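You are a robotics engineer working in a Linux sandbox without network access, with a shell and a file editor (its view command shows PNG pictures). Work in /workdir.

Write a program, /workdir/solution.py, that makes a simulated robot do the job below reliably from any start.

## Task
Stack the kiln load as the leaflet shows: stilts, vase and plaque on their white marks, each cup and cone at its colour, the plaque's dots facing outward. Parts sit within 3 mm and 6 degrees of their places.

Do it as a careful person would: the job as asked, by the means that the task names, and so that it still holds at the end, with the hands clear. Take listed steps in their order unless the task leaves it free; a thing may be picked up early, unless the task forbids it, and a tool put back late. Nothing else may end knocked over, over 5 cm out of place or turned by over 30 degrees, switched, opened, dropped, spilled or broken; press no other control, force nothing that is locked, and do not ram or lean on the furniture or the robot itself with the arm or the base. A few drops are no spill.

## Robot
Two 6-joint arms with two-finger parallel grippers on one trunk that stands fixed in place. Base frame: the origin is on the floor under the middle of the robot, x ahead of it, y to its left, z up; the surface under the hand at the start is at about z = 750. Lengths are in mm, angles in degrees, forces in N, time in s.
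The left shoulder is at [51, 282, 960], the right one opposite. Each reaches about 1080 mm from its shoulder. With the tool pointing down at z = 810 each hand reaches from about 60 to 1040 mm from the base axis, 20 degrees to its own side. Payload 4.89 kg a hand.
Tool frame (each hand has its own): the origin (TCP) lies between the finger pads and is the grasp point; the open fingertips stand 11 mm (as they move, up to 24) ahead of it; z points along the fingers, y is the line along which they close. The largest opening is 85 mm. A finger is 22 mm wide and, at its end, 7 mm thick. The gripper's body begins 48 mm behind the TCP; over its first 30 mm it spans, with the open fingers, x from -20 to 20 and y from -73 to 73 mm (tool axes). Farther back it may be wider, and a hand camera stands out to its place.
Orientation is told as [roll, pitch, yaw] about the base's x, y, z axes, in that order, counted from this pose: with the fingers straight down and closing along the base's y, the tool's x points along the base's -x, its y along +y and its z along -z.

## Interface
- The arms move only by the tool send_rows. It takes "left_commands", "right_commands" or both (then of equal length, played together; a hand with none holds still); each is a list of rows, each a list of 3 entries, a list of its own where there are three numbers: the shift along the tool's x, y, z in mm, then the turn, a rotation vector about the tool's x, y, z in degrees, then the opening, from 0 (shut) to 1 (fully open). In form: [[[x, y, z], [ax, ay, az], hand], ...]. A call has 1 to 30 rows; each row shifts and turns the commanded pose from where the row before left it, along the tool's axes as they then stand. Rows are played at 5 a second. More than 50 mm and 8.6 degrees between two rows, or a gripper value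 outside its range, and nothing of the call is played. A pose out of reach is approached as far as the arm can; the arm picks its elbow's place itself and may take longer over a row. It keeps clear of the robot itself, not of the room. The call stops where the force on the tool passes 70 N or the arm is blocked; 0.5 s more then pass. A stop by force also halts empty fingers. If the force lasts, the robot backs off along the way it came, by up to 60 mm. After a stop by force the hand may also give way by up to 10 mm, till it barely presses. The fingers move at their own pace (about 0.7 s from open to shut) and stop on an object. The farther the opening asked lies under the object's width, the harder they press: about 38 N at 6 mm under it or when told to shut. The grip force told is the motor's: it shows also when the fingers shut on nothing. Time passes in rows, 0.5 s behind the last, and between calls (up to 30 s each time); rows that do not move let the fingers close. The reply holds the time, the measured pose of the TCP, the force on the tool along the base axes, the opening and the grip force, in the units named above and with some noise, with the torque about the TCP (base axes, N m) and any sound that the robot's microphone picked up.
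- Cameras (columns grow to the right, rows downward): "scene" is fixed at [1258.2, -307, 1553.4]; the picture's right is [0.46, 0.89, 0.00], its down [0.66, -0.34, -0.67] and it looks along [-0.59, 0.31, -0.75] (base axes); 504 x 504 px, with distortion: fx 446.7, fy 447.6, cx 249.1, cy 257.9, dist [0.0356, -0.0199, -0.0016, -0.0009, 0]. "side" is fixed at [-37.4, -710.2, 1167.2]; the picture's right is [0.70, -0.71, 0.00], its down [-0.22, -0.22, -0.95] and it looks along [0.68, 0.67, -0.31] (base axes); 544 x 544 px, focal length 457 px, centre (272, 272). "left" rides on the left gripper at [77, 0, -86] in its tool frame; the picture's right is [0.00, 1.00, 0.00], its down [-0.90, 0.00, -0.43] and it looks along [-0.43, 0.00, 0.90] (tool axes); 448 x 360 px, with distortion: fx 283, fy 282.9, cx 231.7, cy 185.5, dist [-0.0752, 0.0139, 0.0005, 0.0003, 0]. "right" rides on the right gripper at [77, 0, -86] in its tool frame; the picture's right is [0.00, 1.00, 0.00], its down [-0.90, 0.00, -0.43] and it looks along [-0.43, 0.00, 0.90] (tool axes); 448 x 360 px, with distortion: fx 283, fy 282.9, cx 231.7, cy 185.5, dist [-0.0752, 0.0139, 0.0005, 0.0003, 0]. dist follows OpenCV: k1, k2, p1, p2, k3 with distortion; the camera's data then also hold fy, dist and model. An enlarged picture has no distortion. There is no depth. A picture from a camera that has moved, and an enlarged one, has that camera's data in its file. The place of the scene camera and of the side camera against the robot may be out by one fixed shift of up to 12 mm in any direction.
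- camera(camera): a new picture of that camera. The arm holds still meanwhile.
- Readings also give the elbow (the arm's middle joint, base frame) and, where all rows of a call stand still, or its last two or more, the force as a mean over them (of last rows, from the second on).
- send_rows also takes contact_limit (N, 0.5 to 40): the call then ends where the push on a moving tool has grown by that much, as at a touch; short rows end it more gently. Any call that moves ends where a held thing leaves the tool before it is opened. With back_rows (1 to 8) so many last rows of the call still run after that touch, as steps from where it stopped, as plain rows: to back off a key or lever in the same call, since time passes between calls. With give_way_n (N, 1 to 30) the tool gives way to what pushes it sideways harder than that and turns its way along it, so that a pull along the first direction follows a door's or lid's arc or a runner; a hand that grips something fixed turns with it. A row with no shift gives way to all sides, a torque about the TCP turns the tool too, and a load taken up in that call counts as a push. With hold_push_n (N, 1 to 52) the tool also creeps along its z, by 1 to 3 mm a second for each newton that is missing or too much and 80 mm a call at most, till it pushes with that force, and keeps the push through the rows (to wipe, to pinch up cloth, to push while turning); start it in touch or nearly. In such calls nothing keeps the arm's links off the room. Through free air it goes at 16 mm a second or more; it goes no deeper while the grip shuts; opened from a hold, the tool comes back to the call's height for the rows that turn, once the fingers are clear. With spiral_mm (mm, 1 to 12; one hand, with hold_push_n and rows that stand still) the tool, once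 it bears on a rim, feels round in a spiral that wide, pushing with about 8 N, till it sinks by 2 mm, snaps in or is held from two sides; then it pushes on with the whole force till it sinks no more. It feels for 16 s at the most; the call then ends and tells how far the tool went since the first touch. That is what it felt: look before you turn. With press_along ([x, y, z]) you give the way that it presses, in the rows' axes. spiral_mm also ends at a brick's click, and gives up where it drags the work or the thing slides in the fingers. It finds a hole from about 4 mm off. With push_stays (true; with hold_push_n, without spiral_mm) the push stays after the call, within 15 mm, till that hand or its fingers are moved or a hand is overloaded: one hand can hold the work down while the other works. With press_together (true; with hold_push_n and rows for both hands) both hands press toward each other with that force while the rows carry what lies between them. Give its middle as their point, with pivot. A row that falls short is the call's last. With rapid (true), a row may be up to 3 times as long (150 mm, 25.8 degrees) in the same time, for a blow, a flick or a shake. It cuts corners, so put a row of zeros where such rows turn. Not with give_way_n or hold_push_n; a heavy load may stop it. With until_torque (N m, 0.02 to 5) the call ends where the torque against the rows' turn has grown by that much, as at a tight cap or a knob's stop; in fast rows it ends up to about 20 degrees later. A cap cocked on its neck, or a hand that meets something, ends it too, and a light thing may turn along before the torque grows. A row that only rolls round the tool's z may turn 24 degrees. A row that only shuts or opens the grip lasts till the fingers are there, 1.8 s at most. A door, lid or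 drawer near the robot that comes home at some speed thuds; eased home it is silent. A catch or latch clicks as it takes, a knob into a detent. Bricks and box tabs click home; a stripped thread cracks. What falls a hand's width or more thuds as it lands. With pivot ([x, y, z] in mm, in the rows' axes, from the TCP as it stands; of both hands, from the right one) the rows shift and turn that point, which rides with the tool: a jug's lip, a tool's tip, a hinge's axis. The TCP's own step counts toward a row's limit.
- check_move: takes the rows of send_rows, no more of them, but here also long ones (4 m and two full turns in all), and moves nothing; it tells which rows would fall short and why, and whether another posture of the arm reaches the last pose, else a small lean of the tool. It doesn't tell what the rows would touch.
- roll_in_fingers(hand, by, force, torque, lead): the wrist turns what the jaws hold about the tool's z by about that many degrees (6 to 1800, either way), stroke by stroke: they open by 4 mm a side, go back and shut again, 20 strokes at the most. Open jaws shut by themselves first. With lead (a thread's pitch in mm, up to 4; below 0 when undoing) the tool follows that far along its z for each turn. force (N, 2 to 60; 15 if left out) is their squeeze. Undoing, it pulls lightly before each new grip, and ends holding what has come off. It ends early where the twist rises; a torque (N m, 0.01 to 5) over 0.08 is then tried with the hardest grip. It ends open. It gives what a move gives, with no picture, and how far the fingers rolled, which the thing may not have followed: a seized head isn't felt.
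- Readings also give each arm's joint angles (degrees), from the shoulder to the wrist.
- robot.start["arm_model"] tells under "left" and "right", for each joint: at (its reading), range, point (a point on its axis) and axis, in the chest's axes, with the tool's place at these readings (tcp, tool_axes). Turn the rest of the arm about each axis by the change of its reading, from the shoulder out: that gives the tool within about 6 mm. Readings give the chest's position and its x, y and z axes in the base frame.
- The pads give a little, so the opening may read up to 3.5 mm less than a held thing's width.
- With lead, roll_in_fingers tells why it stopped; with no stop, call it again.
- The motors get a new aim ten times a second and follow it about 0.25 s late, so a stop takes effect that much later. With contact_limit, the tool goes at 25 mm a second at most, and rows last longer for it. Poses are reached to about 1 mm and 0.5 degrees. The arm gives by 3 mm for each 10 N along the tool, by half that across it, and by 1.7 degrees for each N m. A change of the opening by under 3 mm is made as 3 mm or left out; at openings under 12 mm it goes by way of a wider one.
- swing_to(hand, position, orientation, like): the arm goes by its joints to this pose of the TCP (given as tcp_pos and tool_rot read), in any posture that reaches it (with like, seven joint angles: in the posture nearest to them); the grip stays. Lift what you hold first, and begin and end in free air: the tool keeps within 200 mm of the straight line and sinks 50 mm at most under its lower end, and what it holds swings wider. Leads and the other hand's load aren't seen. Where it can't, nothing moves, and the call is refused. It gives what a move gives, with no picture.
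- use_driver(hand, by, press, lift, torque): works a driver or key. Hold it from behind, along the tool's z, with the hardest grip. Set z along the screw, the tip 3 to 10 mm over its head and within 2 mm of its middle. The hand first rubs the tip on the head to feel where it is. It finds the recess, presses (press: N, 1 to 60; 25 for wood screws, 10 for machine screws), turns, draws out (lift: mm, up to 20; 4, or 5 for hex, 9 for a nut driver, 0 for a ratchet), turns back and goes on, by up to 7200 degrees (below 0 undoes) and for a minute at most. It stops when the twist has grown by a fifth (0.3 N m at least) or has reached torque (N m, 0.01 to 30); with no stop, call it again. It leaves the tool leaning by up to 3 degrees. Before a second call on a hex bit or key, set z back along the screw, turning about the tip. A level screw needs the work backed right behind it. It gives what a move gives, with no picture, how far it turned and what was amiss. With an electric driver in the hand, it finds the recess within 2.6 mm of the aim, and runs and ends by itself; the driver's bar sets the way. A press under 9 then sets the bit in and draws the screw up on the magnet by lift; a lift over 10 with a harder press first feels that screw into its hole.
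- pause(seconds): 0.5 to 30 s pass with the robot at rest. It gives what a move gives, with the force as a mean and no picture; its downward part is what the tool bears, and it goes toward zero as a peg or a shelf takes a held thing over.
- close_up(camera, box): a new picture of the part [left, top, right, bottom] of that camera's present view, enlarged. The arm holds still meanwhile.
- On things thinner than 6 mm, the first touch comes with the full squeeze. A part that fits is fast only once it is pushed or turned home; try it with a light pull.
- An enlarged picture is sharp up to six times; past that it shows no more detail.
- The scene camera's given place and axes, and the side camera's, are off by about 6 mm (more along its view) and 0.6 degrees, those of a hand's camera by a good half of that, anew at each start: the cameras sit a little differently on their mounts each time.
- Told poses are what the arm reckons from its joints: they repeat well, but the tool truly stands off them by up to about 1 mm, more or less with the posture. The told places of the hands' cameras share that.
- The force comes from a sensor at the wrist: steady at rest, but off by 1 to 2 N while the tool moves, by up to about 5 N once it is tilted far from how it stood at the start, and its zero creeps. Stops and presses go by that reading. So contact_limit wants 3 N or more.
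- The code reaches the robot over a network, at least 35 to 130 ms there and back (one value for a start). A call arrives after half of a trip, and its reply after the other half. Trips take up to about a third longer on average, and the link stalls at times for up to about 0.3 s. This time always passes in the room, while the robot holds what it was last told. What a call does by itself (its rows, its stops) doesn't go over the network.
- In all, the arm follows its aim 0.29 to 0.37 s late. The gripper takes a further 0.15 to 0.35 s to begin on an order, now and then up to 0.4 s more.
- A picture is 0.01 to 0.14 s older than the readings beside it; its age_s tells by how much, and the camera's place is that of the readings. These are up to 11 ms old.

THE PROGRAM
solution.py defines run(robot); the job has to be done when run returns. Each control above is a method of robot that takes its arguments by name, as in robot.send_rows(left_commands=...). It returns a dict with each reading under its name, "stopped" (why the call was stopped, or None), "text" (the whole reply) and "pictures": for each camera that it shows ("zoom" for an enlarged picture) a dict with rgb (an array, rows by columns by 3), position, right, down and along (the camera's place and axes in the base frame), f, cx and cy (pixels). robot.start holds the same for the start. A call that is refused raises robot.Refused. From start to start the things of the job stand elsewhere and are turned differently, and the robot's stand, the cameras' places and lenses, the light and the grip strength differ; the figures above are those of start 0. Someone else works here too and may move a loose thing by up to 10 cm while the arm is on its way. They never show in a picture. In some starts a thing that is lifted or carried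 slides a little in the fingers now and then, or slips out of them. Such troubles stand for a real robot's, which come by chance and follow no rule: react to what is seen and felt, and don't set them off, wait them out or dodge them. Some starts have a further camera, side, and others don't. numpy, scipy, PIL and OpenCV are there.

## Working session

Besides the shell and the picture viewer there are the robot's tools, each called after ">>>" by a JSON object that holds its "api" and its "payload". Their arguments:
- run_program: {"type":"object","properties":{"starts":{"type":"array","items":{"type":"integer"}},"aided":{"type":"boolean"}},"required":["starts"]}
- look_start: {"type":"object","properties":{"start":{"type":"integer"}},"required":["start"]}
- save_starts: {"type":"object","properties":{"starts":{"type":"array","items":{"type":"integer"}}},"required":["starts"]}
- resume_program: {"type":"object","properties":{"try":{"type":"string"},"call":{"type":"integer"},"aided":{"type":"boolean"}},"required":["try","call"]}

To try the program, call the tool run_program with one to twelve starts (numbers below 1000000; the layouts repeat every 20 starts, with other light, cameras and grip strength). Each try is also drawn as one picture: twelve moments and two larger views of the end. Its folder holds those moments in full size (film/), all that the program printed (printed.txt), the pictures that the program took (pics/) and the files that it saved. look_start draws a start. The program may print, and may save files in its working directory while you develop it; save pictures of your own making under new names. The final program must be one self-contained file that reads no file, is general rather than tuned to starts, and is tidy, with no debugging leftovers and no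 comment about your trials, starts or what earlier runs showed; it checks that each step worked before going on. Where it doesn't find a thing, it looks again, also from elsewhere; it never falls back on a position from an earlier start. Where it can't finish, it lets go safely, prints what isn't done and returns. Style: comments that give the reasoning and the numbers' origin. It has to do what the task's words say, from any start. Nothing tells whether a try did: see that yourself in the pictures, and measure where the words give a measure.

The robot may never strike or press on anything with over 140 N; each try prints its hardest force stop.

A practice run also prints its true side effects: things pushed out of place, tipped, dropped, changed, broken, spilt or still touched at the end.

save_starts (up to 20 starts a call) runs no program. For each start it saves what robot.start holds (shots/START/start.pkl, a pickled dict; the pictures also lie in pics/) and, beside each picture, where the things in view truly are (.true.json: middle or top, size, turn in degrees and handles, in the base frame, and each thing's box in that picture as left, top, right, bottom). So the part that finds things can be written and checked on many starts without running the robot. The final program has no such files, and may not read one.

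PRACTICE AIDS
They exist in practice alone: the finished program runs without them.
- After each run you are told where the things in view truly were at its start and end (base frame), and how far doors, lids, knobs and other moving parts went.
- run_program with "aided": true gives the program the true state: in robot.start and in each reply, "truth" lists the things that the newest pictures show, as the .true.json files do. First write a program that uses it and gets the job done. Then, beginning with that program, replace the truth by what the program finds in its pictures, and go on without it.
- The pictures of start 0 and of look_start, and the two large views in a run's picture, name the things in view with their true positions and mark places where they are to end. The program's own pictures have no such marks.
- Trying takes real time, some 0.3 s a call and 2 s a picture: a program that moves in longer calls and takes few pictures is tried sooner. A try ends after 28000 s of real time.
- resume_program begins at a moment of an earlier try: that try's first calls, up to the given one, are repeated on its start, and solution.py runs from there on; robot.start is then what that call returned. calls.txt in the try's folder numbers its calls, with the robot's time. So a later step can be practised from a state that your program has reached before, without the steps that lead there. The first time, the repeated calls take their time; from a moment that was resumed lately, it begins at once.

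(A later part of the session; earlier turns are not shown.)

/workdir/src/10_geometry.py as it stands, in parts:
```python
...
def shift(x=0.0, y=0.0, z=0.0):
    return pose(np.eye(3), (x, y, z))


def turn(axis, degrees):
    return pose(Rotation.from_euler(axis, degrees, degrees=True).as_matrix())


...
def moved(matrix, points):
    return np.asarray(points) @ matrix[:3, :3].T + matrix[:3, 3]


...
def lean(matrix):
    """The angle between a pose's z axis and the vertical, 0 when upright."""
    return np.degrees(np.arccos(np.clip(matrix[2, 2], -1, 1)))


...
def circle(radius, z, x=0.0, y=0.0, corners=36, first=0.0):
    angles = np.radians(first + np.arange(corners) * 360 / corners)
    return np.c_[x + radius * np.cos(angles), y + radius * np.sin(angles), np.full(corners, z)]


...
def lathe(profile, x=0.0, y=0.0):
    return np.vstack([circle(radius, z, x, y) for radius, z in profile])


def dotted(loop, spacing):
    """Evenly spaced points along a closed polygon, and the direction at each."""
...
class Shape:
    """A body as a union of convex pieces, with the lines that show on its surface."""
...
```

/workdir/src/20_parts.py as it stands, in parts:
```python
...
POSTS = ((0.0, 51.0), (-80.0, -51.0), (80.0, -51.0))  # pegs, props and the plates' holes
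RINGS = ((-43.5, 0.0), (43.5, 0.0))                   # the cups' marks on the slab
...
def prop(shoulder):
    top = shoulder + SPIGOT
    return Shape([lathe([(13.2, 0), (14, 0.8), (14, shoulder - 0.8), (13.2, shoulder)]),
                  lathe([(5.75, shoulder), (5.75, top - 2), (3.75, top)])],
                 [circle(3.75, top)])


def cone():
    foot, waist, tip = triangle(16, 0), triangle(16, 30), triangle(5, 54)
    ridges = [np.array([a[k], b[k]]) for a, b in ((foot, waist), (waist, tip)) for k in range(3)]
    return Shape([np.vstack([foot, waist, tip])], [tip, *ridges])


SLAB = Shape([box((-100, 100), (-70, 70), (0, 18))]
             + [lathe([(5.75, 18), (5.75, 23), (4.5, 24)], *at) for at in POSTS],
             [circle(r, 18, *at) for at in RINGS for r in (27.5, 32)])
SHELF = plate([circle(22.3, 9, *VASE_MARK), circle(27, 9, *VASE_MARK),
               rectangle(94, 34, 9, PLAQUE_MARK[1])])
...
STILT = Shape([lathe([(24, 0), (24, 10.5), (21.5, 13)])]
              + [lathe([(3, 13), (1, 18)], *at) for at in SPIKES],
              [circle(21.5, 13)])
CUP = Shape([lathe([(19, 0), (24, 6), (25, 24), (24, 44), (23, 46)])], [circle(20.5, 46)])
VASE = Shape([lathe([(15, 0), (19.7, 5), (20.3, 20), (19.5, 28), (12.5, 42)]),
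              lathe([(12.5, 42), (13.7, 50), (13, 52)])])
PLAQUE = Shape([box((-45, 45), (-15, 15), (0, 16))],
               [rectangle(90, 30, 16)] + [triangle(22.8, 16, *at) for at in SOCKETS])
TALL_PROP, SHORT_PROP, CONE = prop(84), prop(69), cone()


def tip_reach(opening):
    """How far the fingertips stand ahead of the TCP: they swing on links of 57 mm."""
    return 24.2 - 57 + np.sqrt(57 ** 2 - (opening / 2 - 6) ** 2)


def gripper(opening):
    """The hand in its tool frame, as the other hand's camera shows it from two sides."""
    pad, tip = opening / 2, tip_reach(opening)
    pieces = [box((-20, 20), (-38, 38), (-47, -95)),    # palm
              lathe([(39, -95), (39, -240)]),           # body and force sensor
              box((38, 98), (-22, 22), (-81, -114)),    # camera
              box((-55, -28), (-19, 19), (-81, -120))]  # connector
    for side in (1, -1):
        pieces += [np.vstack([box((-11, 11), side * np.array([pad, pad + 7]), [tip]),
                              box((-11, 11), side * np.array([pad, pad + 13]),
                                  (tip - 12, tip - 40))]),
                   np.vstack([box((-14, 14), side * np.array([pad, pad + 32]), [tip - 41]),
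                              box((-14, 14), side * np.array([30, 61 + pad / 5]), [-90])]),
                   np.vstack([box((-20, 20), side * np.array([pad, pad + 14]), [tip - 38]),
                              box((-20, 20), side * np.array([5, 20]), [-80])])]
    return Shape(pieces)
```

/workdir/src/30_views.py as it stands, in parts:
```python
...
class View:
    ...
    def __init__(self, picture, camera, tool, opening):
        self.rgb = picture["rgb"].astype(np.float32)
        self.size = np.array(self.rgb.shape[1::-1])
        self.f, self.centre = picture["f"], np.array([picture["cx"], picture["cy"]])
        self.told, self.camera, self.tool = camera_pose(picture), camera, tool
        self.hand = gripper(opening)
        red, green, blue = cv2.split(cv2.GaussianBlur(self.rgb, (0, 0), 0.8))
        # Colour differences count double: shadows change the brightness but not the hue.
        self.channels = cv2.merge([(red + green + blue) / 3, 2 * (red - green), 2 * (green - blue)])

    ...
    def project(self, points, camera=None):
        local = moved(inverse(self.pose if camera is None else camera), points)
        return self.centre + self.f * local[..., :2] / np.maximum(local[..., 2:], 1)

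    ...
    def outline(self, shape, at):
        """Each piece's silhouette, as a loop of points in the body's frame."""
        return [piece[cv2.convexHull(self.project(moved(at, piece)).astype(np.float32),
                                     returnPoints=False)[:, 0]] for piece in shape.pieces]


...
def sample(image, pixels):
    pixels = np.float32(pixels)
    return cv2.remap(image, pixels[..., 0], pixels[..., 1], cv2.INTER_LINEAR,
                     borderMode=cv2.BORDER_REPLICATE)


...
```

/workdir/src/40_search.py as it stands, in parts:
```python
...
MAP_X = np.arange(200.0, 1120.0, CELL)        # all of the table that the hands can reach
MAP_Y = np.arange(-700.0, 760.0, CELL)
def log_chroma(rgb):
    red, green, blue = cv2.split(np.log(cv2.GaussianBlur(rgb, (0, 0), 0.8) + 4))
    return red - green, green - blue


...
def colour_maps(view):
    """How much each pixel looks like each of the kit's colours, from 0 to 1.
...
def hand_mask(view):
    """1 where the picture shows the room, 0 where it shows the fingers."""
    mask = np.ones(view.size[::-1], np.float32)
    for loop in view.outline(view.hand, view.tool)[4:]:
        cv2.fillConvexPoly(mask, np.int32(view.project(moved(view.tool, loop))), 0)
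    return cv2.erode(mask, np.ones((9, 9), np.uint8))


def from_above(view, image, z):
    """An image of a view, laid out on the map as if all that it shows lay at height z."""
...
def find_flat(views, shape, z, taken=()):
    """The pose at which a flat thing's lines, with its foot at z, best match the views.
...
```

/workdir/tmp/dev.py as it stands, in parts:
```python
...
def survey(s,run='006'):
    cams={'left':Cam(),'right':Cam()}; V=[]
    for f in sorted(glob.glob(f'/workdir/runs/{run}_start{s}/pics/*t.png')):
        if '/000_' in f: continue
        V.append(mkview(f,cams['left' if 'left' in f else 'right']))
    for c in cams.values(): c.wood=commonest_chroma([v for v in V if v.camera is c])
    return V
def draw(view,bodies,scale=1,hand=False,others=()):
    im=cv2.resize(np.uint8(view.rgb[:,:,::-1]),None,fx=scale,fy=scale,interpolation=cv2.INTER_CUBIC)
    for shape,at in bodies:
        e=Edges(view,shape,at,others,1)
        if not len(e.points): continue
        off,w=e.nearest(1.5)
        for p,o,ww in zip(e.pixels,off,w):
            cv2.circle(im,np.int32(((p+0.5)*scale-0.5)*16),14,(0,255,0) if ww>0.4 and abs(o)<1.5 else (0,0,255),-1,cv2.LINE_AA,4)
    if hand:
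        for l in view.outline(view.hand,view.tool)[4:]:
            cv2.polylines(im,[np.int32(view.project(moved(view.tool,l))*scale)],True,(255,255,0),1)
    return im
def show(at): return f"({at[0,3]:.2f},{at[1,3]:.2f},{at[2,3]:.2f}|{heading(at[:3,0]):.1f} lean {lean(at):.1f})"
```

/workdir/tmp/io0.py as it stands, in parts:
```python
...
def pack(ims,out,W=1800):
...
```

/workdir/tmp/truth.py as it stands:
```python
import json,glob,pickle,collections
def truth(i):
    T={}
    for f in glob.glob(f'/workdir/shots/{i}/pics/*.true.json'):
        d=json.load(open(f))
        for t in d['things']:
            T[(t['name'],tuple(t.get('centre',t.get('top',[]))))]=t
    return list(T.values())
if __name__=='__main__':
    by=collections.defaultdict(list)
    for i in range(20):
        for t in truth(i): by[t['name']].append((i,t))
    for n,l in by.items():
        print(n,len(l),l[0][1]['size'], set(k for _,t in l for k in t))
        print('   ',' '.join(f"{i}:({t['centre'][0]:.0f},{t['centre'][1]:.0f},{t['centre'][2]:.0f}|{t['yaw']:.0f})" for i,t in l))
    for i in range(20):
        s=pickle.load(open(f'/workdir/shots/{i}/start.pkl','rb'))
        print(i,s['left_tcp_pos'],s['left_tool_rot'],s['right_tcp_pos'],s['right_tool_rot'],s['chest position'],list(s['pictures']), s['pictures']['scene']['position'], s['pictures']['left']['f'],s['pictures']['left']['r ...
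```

View /workdir/tmp/a.png

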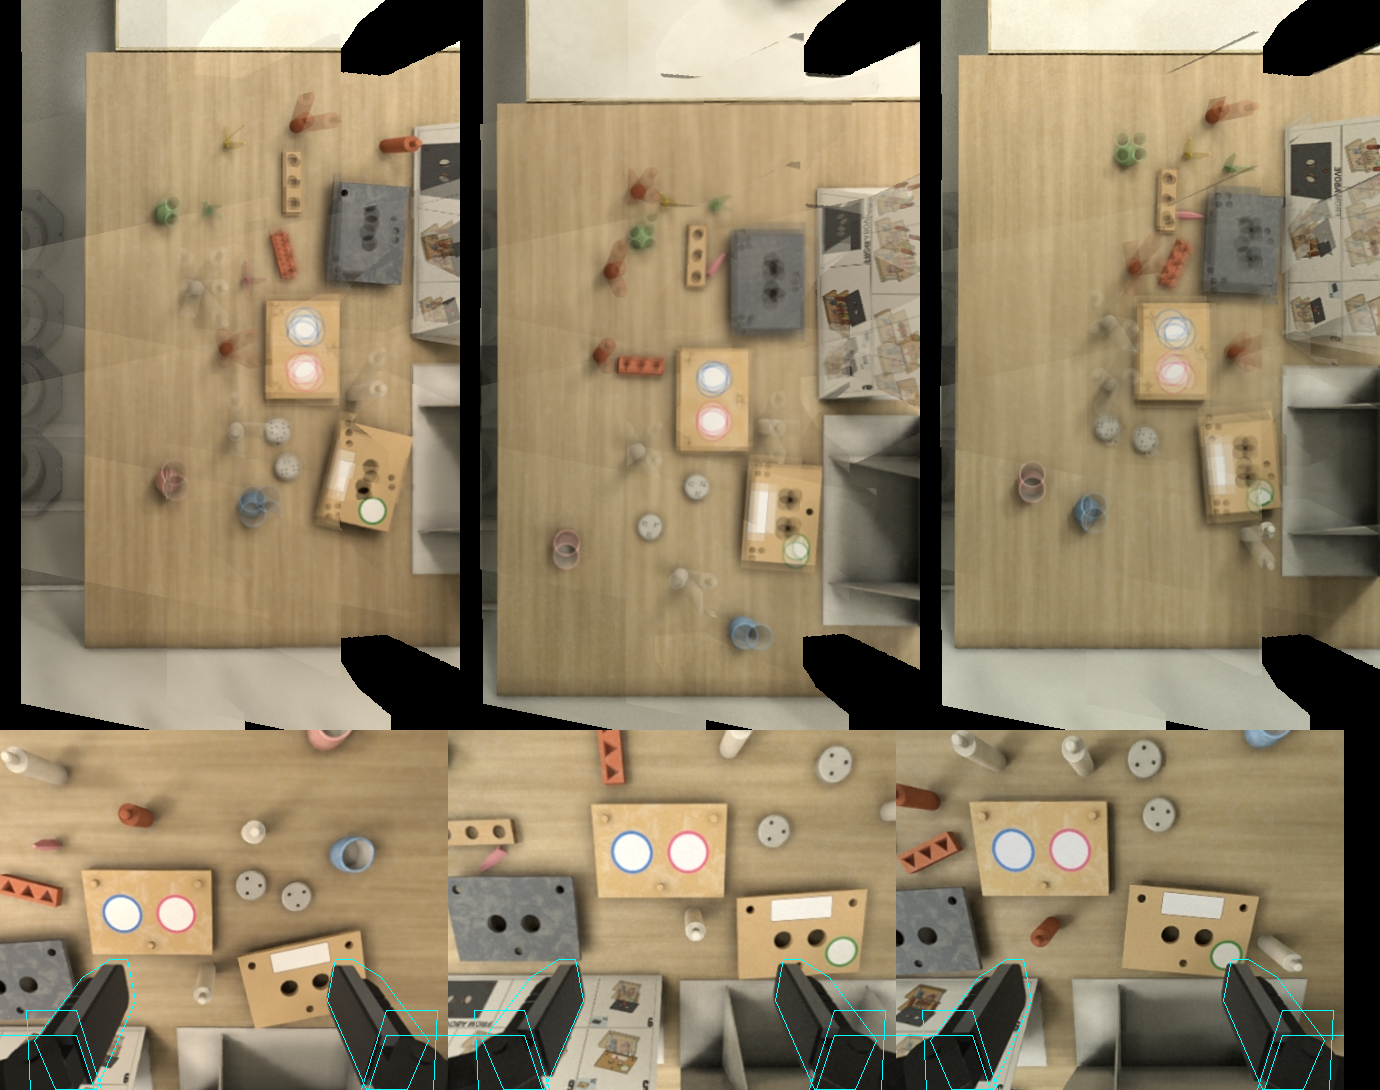

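```bash
cd /workdir; python3 - <<'EOF'
import re
p='src/20_parts.py'; s=open(p).read()
s=s[:s.index('def gripper(opening):')]+'''def fingers(opening):
    """Both fingers in the tool frame, as the other hand's camera shows them from two sides."""
    pad, tip = opening / 2, tip_reach(opening)
    pieces = []
    for side in (1, -1):
        for sections in (((11, pad, pad + 7, tip), (11, pad, pad + 13, tip - 12),
                          (11, pad, pad + 13, tip - 40)),
                         ((14, pad, pad + 32, tip - 41), (14, 30, 61 + pad / 5, -90)),
                         ((20, pad, pad + 14, tip - 38), (20, 5, 20, -80))):
            pieces.append(np.vstack([box((-half, half), (side * inner, side * outer), [z])
                                     for half, inner, outer, z in sections]))
    return Shape(pieces)


HAND_BODY = Shape([box((-20, 20), (-38, 38), (-47, -95)),       # palm
                   lathe([(39, -95), (39, -240)]),              # body and force sensor
                   box((38, 98), (-22, 22), (-81, -114)),       # camera
                   box((-55, -28), (-19, 19), (-81, -120))])    # connector

'''
s=s.replace('''             [circle(r, 18, *at) for at in RINGS for r in (27.5, 32)])''','''             [circle(r, 18, *at) for at in RINGS for r in (27.5, 32)]
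             + [circle(5.75, 23, *at) for at in POSTS])''')
s=s.replace('''TALL_PROP, SHORT_PROP, CONE = prop(84), prop(69), cone()
''','''TALL_PROP, SHORT_PROP, CONE = prop(84), prop(69), cone()

# The ways a shape can lie once it has fallen, as its pose on a level surface.
FALLEN = {
    TALL_PROP: [shift(z=14) @ turn("x", 90)],
    SHORT_PROP: [shift(z=14) @ turn("x", 90)],
    CUP: [shift(z=25) @ turn("x", 90)],
    VASE: [shift(z=20) @ turn("x", 90)],
    CONE: [shift(z=16 / np.sqrt(12)) @ turn("x", 90)],
    PLAQUE: [shift(z=15) @ turn("x", 90), shift(z=15) @ turn("x", -90)],
    STILT: [],
}
ROUND = (TALL_PROP, SHORT_PROP, CUP, VASE)
''')
open(p,'w').write(s)
p='src/30_views.py'; s=open(p).read()
s=s.replace("self.hand = gripper(opening)","self.hand = fingers(opening)")
open(p,'w').write(s)
p='src/40_search.py'; s=open(p).read()
s=s.replace("view.outline(view.hand, view.tool)[4:]","view.outline(view.hand, view.tool)")
s+='''
def room_limits(views, slab):
    """Where the bare wood ends: at the leaflets ahead (x) and at the wall on the left (y)."""
    seen = sum(from_above(view, hand_mask(view), TABLE) for view in views)
    wood = sum(from_above(view, colour_maps(view)["wood"] * hand_mask(view), TABLE)
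               for view in views) / np.maximum(seen, 0.5)
    x, y = slab[:2, 3]
    ahead = wood[abs(MAP_Y - y) < 350].mean(axis=0)
    left = wood[:, abs(MAP_X - x + 100) < 200].mean(axis=1)
    return (np.r_[MAP_X[(MAP_X > x) & (ahead < 0.35)], MAP_X[-1]][0],
            np.r_[MAP_Y[(MAP_Y > y) & (left < 0.35)], MAP_Y[-1]][0])


def likeness(views, paints, shape, at, offsets):
    """For each offset of a pose: the colour just inside the silhouette less that outside."""
    total, count = 0, 0
    middle = moved(at, shape.middle)
    for view, (paint, clear) in zip(views, paints):
        shifts = view.project(middle + offsets) - view.project(middle)
        pixels = view.project(moved(at, shape.points))
        if (pixels.max(axis=0) < 0).any() or (pixels.min(axis=0) > view.size).any():
            continue
        scale = view.scale(middle)
        rim, along = dotted(cv2.convexHull(np.float32(pixels))[:, 0], 4 * scale)
        outward = along[:, ::-1] * (1, -1) * scale
        inside, outside = (shifts[:, None] + rim + mm * outward for mm in (-2.5, 3.5))
        valid = sample(clear, outside) * sample(clear, inside)
        total = total + (valid * (sample(paint, inside) - sample(paint, outside))).mean(axis=1)
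        count = count + valid.mean(axis=1)
    # A thing that shows only in part earns only that part of its score.
    return np.zeros(len(offsets)) + total / np.maximum(count, 0.9)


def find_coloured(views, colour, shapes, ground, allowed):
    """Where things of one colour may be: a list of (score, shape, pose), the best first.

    `ground` gives the height of the surface at a place, `allowed` says where to look.
    """
    paints = []
    for view in views:
        clear = hand_mask(view)
        clear[[0, -1]] = clear[:, [0, -1]] = 0
        paints.append((colour_maps(view)[colour], clear))
    seeds = []
    for z in TABLE + np.array([8, 35, 125]):  # lying, standing, or up on the shelf
        seen = sum(from_above(v, clear, z) for v, (_, clear) in zip(views, paints))
        share = sum(from_above(v, paint * clear, z) for v, (paint, clear) in zip(views, paints))
        share = cv2.GaussianBlur(share / np.maximum(seen, 0.5), (0, 0), 2)
        peaks = (share > 0.2) & (share >= cv2.dilate(share, np.ones((9, 9), np.uint8)))
        for j, i in sorted(zip(*np.nonzero(peaks)), key=lambda cell: -share[cell]):
            seed = np.array([MAP_X[i], MAP_Y[j]])
            if (allowed(seed) and 0 < z - ground(seed) < 60
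                    and all(np.linalg.norm(seed - other) > 12 for other in seeds)):
                seeds.append(seed)
    steps = np.arange(-26, 27, 2.0)
    offsets = np.array(list(itertools.product(steps, steps, [0])))
    found = []
    for seed, shape in itertools.product(seeds, shapes):
        for rest in [np.eye(4), *FALLEN[shape]]:
            upright = lean(rest) < 1
            span = {PLAQUE: 180, CONE: 120}.get(shape, 1) if upright else 360
            trials = []
            for yaw in range(0, span, 12):
                at = turn("z", yaw) @ rest
                at = shift(*(seed - moved(at, shape.middle)[:2]), ground(seed)) @ at
                scores = likeness(views, paints, shape, at, offsets)
                trials.append((scores.max(), shape, shift(*offsets[scores.argmax()]) @ at))
            found.append(max(trials, key=lambda trial: trial[0]))
    return sorted(found, key=lambda trial: -trial[0])

'''
open(p,'w').write(s)
EOF
sed -i 's/view.outline(view.hand,view.tool)\[4:\]/view.outline(view.hand,view.tool)/' tmp/dev.py
cat > tmp/t2.py <<'EOF'
from dev import *
NAME={TALL_PROP:'tall',SHORT_PROP:'short',CUP:'cup',VASE:'vase',CONE:'cone',PLAQUE:'plaque',STILT:'stilt'}
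for s in map(int,sys.argv[1:]):
    V=survey(s); t=time.time()
    slab,_=find_flat(V,SLAB,750); lim=room_limits(V,slab)
    print('start',s,show(slab),np.array(lim)-slab[:2,3])
    T=truth(s)
    for col,shapes in (('terracotta',[SHORT_PROP,PLAQUE]),('pale',[TALL_PROP,STILT]),('pink',[CUP,CONE]),('blue',[CUP]),('green',[VASE,CONE]),('yellow',[CONE])):
        t=time.time()
        F=find_coloured(V,col,shapes,lambda p:750.,lambda p:p[0]<lim[0]-10 and slab[1,3]-560<p[1]<lim[1]-15 and p[0]>slab[0,3]-420)
        acc=[];txt=''
        for sc,sh,at in F:
            m=moved(at,sh.middle)
            if sc<0.3 or any(np.linalg.norm(m[:2]-a[:2])<30 for a in acc): continue
            acc.append(m)
            rival=max([f[0] for f in F if np.linalg.norm(moved(f[2],f[1].middle)[:2]-m[:2])<30 and (f[1] is not sh or abs(lean(f[2])-lean(at))>5)]+[0])
            d=min([np.linalg.norm(np.array(x['centre'][:2])-m[:2]) for x in T if NAME[sh] in x['name']])
            txt+=f" {NAME[sh]}{'_L' if lean(at)>5 else ''}:{sc:.2f}/{rival:.2f}"+(f"[{d:.0f}]" if d<15 else f"?({m[0]-slab[0,3]:.0f},{m[1]-slab[1,3]:.0f})")
        print(f'  {col} {time.time()-t:.0f}s',txt)
EOF
cd tmp; (python3 t2.py 1 2 9 > o1 &  python3 t2.py 10 12 5 > o2; wait); cat o1 o2
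```

```text
start 1 (646.00,96.00,750.00|-88.0 lean 0.0) [226. 600.]
  terracotta 7s  short:0.95/0.37[6] short:0.81/0.34[7] plaque:0.77/0.55[6] short:0.72/0.36[5]
  pale 48s  tall:0.99/0.42[6] tall:0.88/0.32[5] stilt:0.82/0.29[6] stilt:0.80/0.21[6] tall:0.74/0.23[5] stilt:0.52/0.23?(0,44) tall:0.50/0.24?(-218,360) stilt:0.44/0.22?(2,-42) tall_L:0.41/0.29?(84,226) tall_L:0.41/0.25?(202,-412) tall_L:0.39/0.37?(240,-452) tall_L:0.39/0.42?(-340,362) stilt:0.38/0.29?(92,460) tall_L:0.35/0.18?(108,-154) tall_L:0.32/0.00?(216,-100) tall_L:0.32/0.25?(214,-142) tall:0.31/0.37?(204,-450) stilt:0.31/0.25?(164,300) tall_L:0.30/0.16?(154,-186) tall:0.30/0.28?(72,436)
  pink 5s  cup_L:0.84/0.78[5] cone:0.60/0.20[8] cone:0.45/0.00?(-218,394) cone:0.36/0.25?(26,38)
  blue 3s  cup:0.75/0.56[6]
  green 4s  vase:0.96/0.49[6] cone:0.82/0.26?(-38,-308) vase_L:0.46/0.31?(160,300) cone:0.31/0.26?(138,324)
  yellow 0s  cone:0.86/0.37[3]
start 2 (696.00,-2.00,750.00|-92.0 lean 0.0) [228. 604.]
  terracotta 8s  short:0.89/0.30[4] short:0.88/0.28[4] short:0.87/0.00[5] plaque:0.63/0.56[5] short_L:0.40/0.31?(180,-430) short:0.35/0.00?(-48,-140)
  pale 91s  stilt:0.65/0.27[3] stilt:0.58/0.27[5] stilt:0.56/0.24?(0,-44) stilt:0.56/0.22?(0,44) tall:0.51/0.18[3] tall:0.50/0.16[4] tall:0.50/0.20[3] tall_L:0.39/0.24?(216,-50) tall_L:0.38/0.20?(102,290) tall_L:0.38/0.25?(216,-92) tall:0.32/0.20?(-60,414) tall:0.32/0.23?(-238,300)
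  pink 7s  cone:0.79/0.25[6] cup:0.68/0.60[3] cup_L:0.33/0.32?(-6,38)
  blue 4s  cup:0.76/0.59[4] cup_L:0.32/0.21?(-10,-44)
  green 5s  vase:0.96/0.56[5] cone:0.88/0.31?(-10,-218) cone_L:0.40/0.32?(202,336) cone:0.38/0.32?(164,322) cone:0.37/0.32?(178,360)
  yellow 0s  cone:0.75/0.28[8]
start 9 (750.00,0.00,750.00|-88.0 lean 0.0) [232. 598.]
  terracotta 11s  short:0.76/0.37[0] plaque:0.75/0.54[0] short:0.70/0.28[1] short:0.69/0.00[1] short_L:0.40/0.27?(66,-450)
  pale 69s  stilt:0.89/0.21[3] tall:0.88/0.33[3] tall:0.79/0.21[3] stilt:0.78/0.27[4] tall:0.61/0.19[1] tall_L:0.47/0.19?(228,396) stilt:0.46/0.22?(164,336) tall_L:0.44/0.35?(228,80) stilt:0.41/0.23?(0,40) tall_L:0.40/0.20?(228,110) tall:0.38/0.38?(232,430) stilt:0.38/0.23?(-2,-50) tall_L:0.38/0.25?(86,272) tall_L:0.37/0.19?(228,354) tall_L:0.37/0.20?(228,158) stilt:0.37/0.21?(244,52) stilt:0.36/0.31?(176,-310) tall_L:0.34/0.12?(14,442) tall_L:0.34/0.19?(230,268) tall_L:0.34/0.19?(228,308) tall_L:0.33/0.33?(42,406)
  pink 7s  cup:0.76/0.60[3] cone:0.72/0.22[5] cup_L:0.30/0.27?(-4,42)
  blue 3s  cup:0.84/0.61[3] cup_L:0.33/0.27?(-6,-42)
  green 3s  vase:0.82/0.56[2] cone:0.70/0.21?(-64,-246) cone:0.65/0.52?(150,358) cone:0.61/0.52?(140,322)
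  yellow 0s  cone:0.70/0.35[4]
start 10 (702.00,100.00,750.00|-92.0 lean 0.0) [224. 594.]
  terracotta 8s  short:0.84/0.29[1] short:0.82/0.32[3] plaque:0.76/0.49[1] short:0.73/0.32[2]
  pale 40s  stilt:0.93/0.20[4] stilt:0.89/0.21[4] tall:0.76/0.30[3] tall:0.62/0.17[5] stilt:0.61/0.23?(0,42) tall:0.51/0.15[3] tall_L:0.51/0.31?(96,218) stilt:0.50/0.25?(2,-42) tall:0.47/0.21?(-294,288) stilt:0.43/0.24?(68,474) tall_L:0.35/0.18?(218,-374) tall_L:0.35/0.25?(50,-184) stilt:0.34/0.32?(232,-404)
  pink 7s  cup:0.88/0.72[2] cone_L:0.66/0.24[2] cone_L:0.32/0.31?(28,46) cone:0.32/0.30?(-30,32)
  blue 3s  cup:0.66/0.49[1] cup_L:0.33/0.23?(-6,-48)
  green 4s  vase:0.78/0.48[1] cone:0.71/0.33?(4,-388) vase_L:0.39/0.38?(166,294)
  yellow 0s  cone:0.71/0.21[2]
start 12 (702.00,2.00,750.00|-88.0 lean 0.0) [228. 596.]
  terracotta 8s  short:0.92/0.37[6] short:0.77/0.29[1] short:0.73/0.18[4] short_L:0.59/0.57?(4,-172) short_L:0.43/0.34?(112,-478)
  pale 55s  tall:0.80/0.31[2] stilt:0.70/0.25[2] stilt:0.61/0.24[3] tall:0.58/0.16[6] tall_L:0.44/0.24?(92,232) tall:0.39/0.12[5] stilt:0.39/0.28?(2,-38) tall_L:0.39/0.22?(190,360) stilt:0.38/0.27?(-2,38) tall:0.36/0.27?(-182,310) tall:0.34/0.21?(-284,252) tall_L:0.33/0.28?(174,396)
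  pink 8s  cup:0.92/0.81[2] cone_L:0.80/0.31[5] cup_L:0.36/0.29?(-4,42) cone:0.31/0.23?(28,34)
  blue 3s  cup:0.81/0.58[2] cup_L:0.43/0.20?(-4,-42)
  green 4s  vase:0.94/0.47[8] cone:0.93/0.39?(110,-368) cone:0.52/0.38?(172,306)
  yellow 0s  cone:0.86/0.32[6]
start 5 (652.00,98.00,750.00|-92.0 lean 0.0) [224. 596.]
  terracotta 6s  short:0.75/0.29[2] short:0.75/0.30[5] short:0.74/0.25[3] plaque:0.69/0.46[5] short:0.36/0.00?(-10,-176)
  pale 52s  stilt:0.97/0.29[6] tall:0.86/0.37[4] stilt:0.81/0.37[4] stilt:0.62/0.24?(0,42) stilt:0.53/0.27?(-128,416) tall_L:0.51/0.32?(78,226) stilt:0.49/0.21?(-2,-42) tall:0.45/0.17[5] tall:0.43/0.46?(-140,388) tall_L:0.38/0.15?(148,-156) tall_L:0.37/0.16?(110,-154) tall:0.36/0.15[4] tall_L:0.33/0.24?(66,-188) tall_L:0.33/0.15?(130,394) stilt:0.32/0.26?(158,298) tall_L:0.31/0.23?(58,-286)
  pink 4s  cup:0.85/0.73[3] cone:0.71/0.42[2] cone:0.33/0.27?(-28,32) cone_L:0.30/0.28?(8,70)
  blue 4s  cup:0.81/0.62[3]
  green 5s  vase:0.76/0.50[4] cone:0.64/0.35?(-140,-256) vase_L:0.48/0.33?(154,298) cone:0.33/0.26?(132,320)
  yellow 0s  cone:0.76/0.26[5]
```

```bash
cd /workdir/tmp; cat > t3.py <<'EOF'
from dev import *
ims=[]
for s,k in ((5,3),(5,7),(12,1),(2,1)):
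    v=survey(s)[k]
    a, b = (c - wood for c, wood in zip(log_chroma(v.rgb), v.camera.wood))
    warm=0.47*a+0.88*b
    L=np.log(v.rgb[...,1]+4); L=L-np.median(L)
    g=lambda x: cv2.cvtColor(np.uint8(np.clip(x,0,1)*255),cv2.COLOR_GRAY2BGR)
    ims+=[np.uint8(v.rgb[:,:,::-1]),g(0.3-warm*4),g(colour_maps(v)['pale']),g(0.3-(warm-0.12*L)*4)]
pack(ims,'a.png')
EOF
python3 t3.py
```

```text
(no output)
```

View /workdir/tmp/a.png

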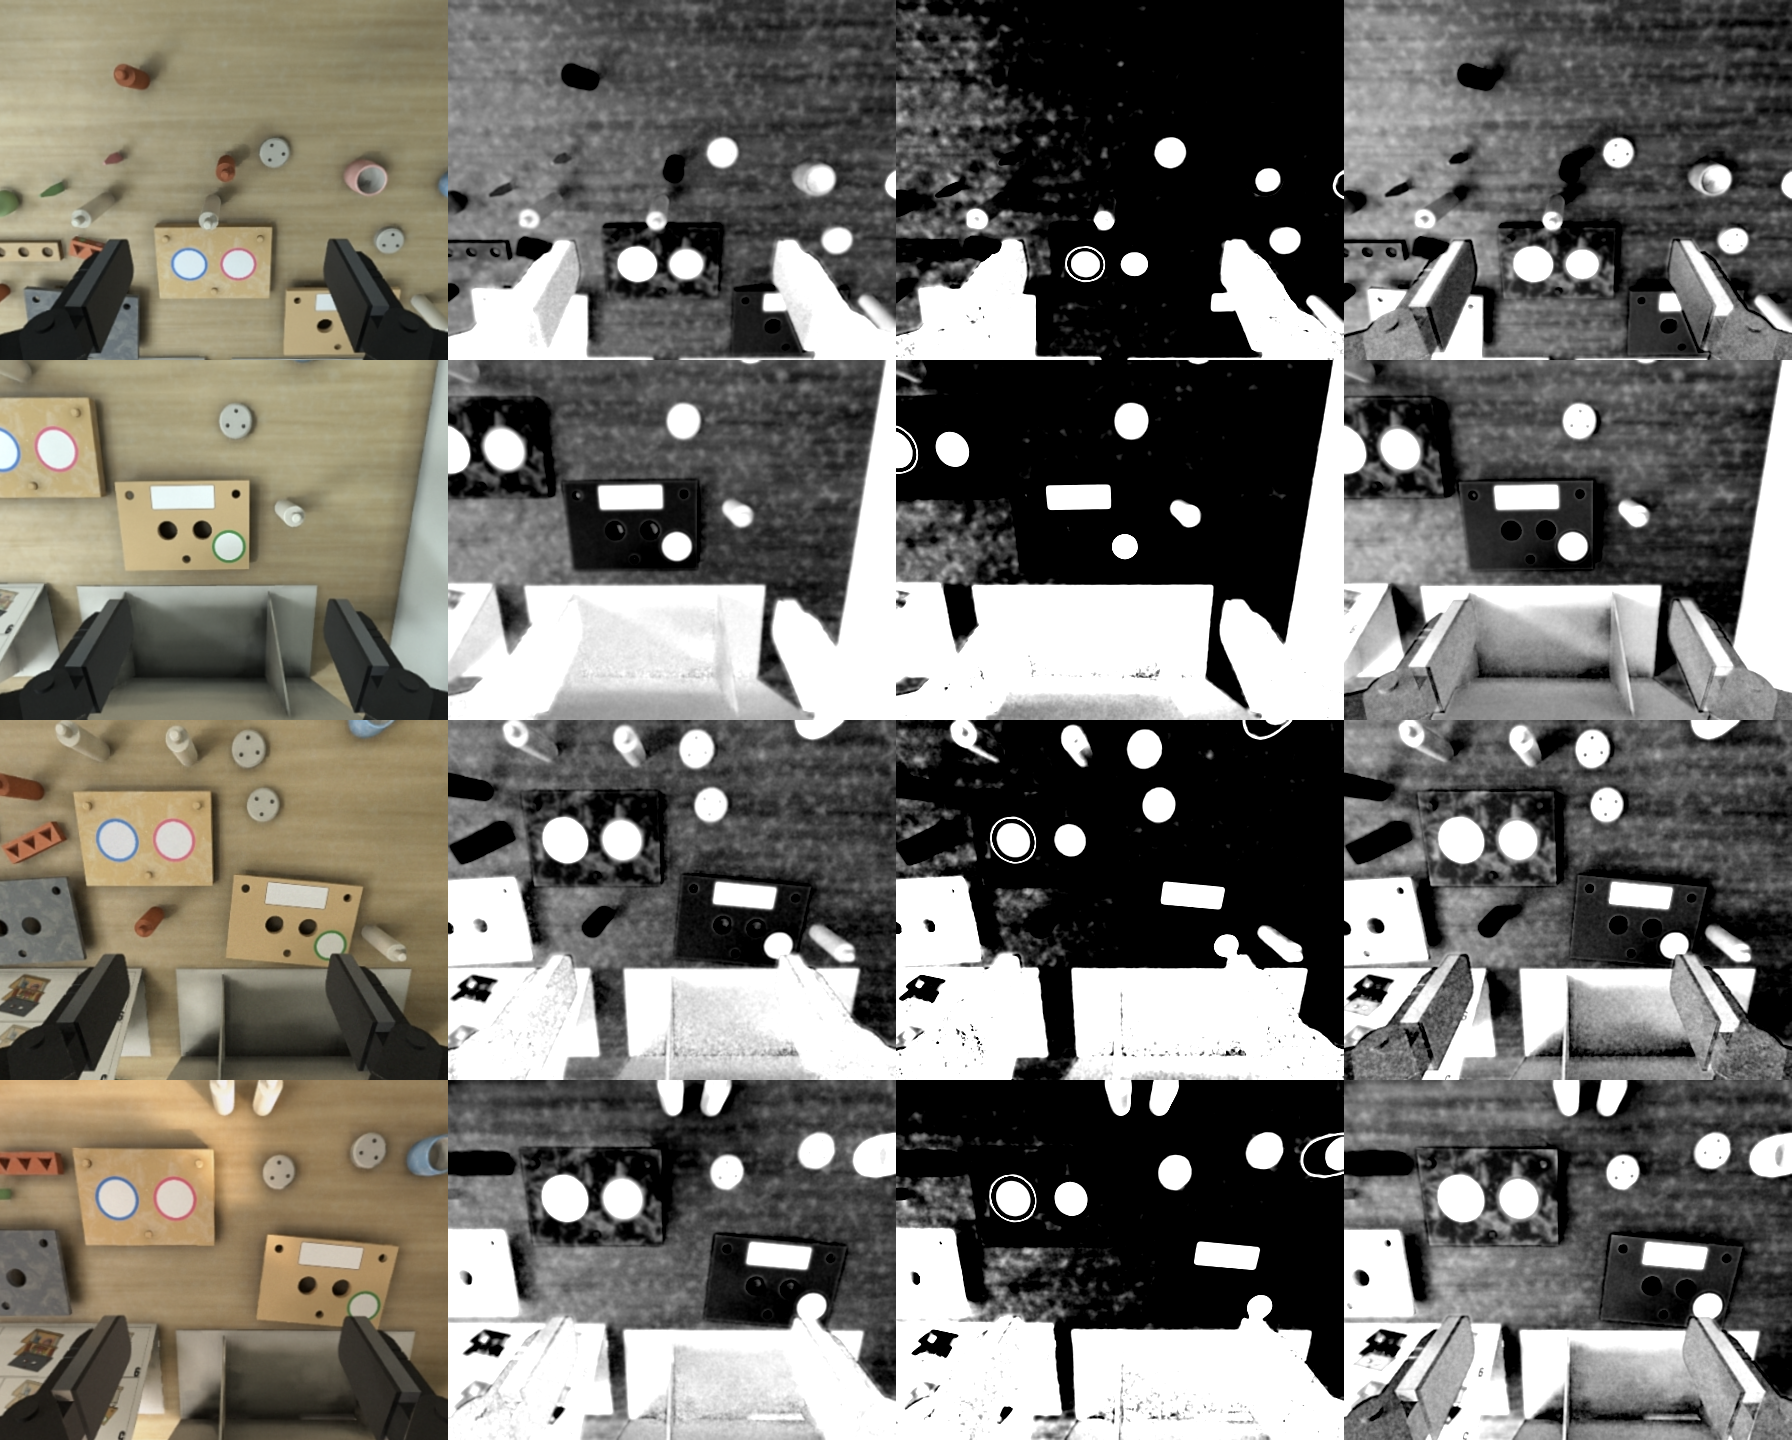

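```bash
cd /workdir && ls -la . src tmp runs | head -120
```

```text
.:
total 40
drwxr-xr-x  8 agent agent 4096 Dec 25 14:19 .
drwxr-xr-x 22 root  root  4096 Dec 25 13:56 ..
drwxr-xr-x  2 agent agent 4096 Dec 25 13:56 pics
drwxr-xr-x 18 agent agent 4096 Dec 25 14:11 runs
drwxr-xr-x 22 agent agent 4096 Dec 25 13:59 shots
-rw-r--r--  1 agent agent 2856 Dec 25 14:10 solution.py
drwxr-xr-x  2 agent agent 4096 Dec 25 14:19 src
drwxr-xr-x  3 agent agent 4096 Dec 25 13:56 start0
drwxr-xr-x  2 agent agent 4096 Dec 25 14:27 tmp

runs:
total 72
drwxr-xr-x 18 agent agent 4096 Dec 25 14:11 .
drwxr-xr-x  8 agent agent 4096 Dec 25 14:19 ..
drwxr-xr-x  3 agent agent 4096 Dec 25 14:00 002_start1
drwxr-xr-x  4 agent agent 4096 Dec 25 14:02 003_start0
drwxr-xr-x  4 agent agent 4096 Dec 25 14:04 004_start0
drwxr-xr-x  4 agent agent 4096 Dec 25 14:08 005_start0
drwxr-xr-x  4 agent agent 4096 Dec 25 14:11 006_start1
drwxr-xr-x  4 agent agent 4096 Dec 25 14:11 006_start10
drwxr-xr-x  4 agent agent 4096 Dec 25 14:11 006_start11
drwxr-xr-x  4 agent agent 4096 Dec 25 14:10 006_start12
drwxr-xr-x  4 agent agent 4096 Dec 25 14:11 006_start2
drwxr-xr-x  4 agent agent 4096 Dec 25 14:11 006_start3
drwxr-xr-x  4 agent agent 4096 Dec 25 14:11 006_start4
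drwxr-xr-x  4 agent agent 4096 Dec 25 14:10 006_start5
drwxr-xr-x  4 agent agent 4096 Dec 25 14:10 006_start6
drwxr-xr-x  4 agent agent 4096 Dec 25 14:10 006_start7
drwxr-xr-x  4 agent agent 4096 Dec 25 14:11 006_start8
drwxr-xr-x  4 agent agent 4096 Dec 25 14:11 006_start9

src:
total 48
drwxr-xr-x 2 agent agent 4096 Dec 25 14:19 .
drwxr-xr-x 8 agent agent 4096 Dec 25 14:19 ..
-rw-r--r-- 1 agent agent 4597 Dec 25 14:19 10_geometry.py
-rw-r--r-- 1 agent agent 4488 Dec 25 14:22 20_parts.py
-rw-r--r-- 1 agent agent 9392 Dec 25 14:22 30_views.py
-rw-r--r-- 1 agent agent 9011 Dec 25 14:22 40_search.py

tmp:
total 27760
drwxr-xr-x 2 agent agent    4096 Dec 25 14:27 .
drwxr-xr-x 8 agent agent    4096 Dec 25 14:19 ..
-rw-r--r-- 1 agent agent 2854996 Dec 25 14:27 a.png
-rw-r--r-- 1 agent agent 2730250 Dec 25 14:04 b.png
-rw-r--r-- 1 agent agent    2264 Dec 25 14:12 col.py
-rw-r--r-- 1 agent agent    1871 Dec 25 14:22 dev.py
-rw-r--r-- 1 agent agent    1884 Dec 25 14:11 io0.py
-rw-r--r-- 1 agent agent 2979925 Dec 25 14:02 leaf.png
-rw-r--r-- 1 agent agent    2256 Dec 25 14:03 lib0.py
-rw-r--r-- 1 agent agent     607 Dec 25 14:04 mont.py
-rw-r--r-- 1 agent agent    2653 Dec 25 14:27 o1
-rw-r--r-- 1 agent agent    2290 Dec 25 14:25 o2
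-rw-r--r-- 1 agent agent 2553589 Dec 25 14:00 scene_0.png
-rw-r--r-- 1 agent agent 2479550 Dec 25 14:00 scene_12.png
-rw-r--r-- 1 agent agent 2357773 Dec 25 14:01 scene_14.png
-rw-r--r-- 1 agent agent  858128 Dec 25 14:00 scene_18.png
-rw-r--r-- 1 agent agent 3138527 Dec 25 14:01 scene_6.png
-rw-r--r-- 1 agent agent 2497771 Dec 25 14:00 side_0.png
-rw-r--r-- 1 agent agent 2569460 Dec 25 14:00 side_12.png
-rw-r--r-- 1 agent agent  884917 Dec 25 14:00 side_18.png
-rw-r--r-- 1 agent agent 2440737 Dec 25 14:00 side_6.png
-rw-r--r-- 1 agent agent     703 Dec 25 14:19 t1.py
-rw-r--r-- 1 agent agent    1292 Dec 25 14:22 t2.py
-rw-r--r-- 1 agent agent     424 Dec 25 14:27 t3.py
-rw-r--r-- 1 agent agent     971 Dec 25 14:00 truth.py
```

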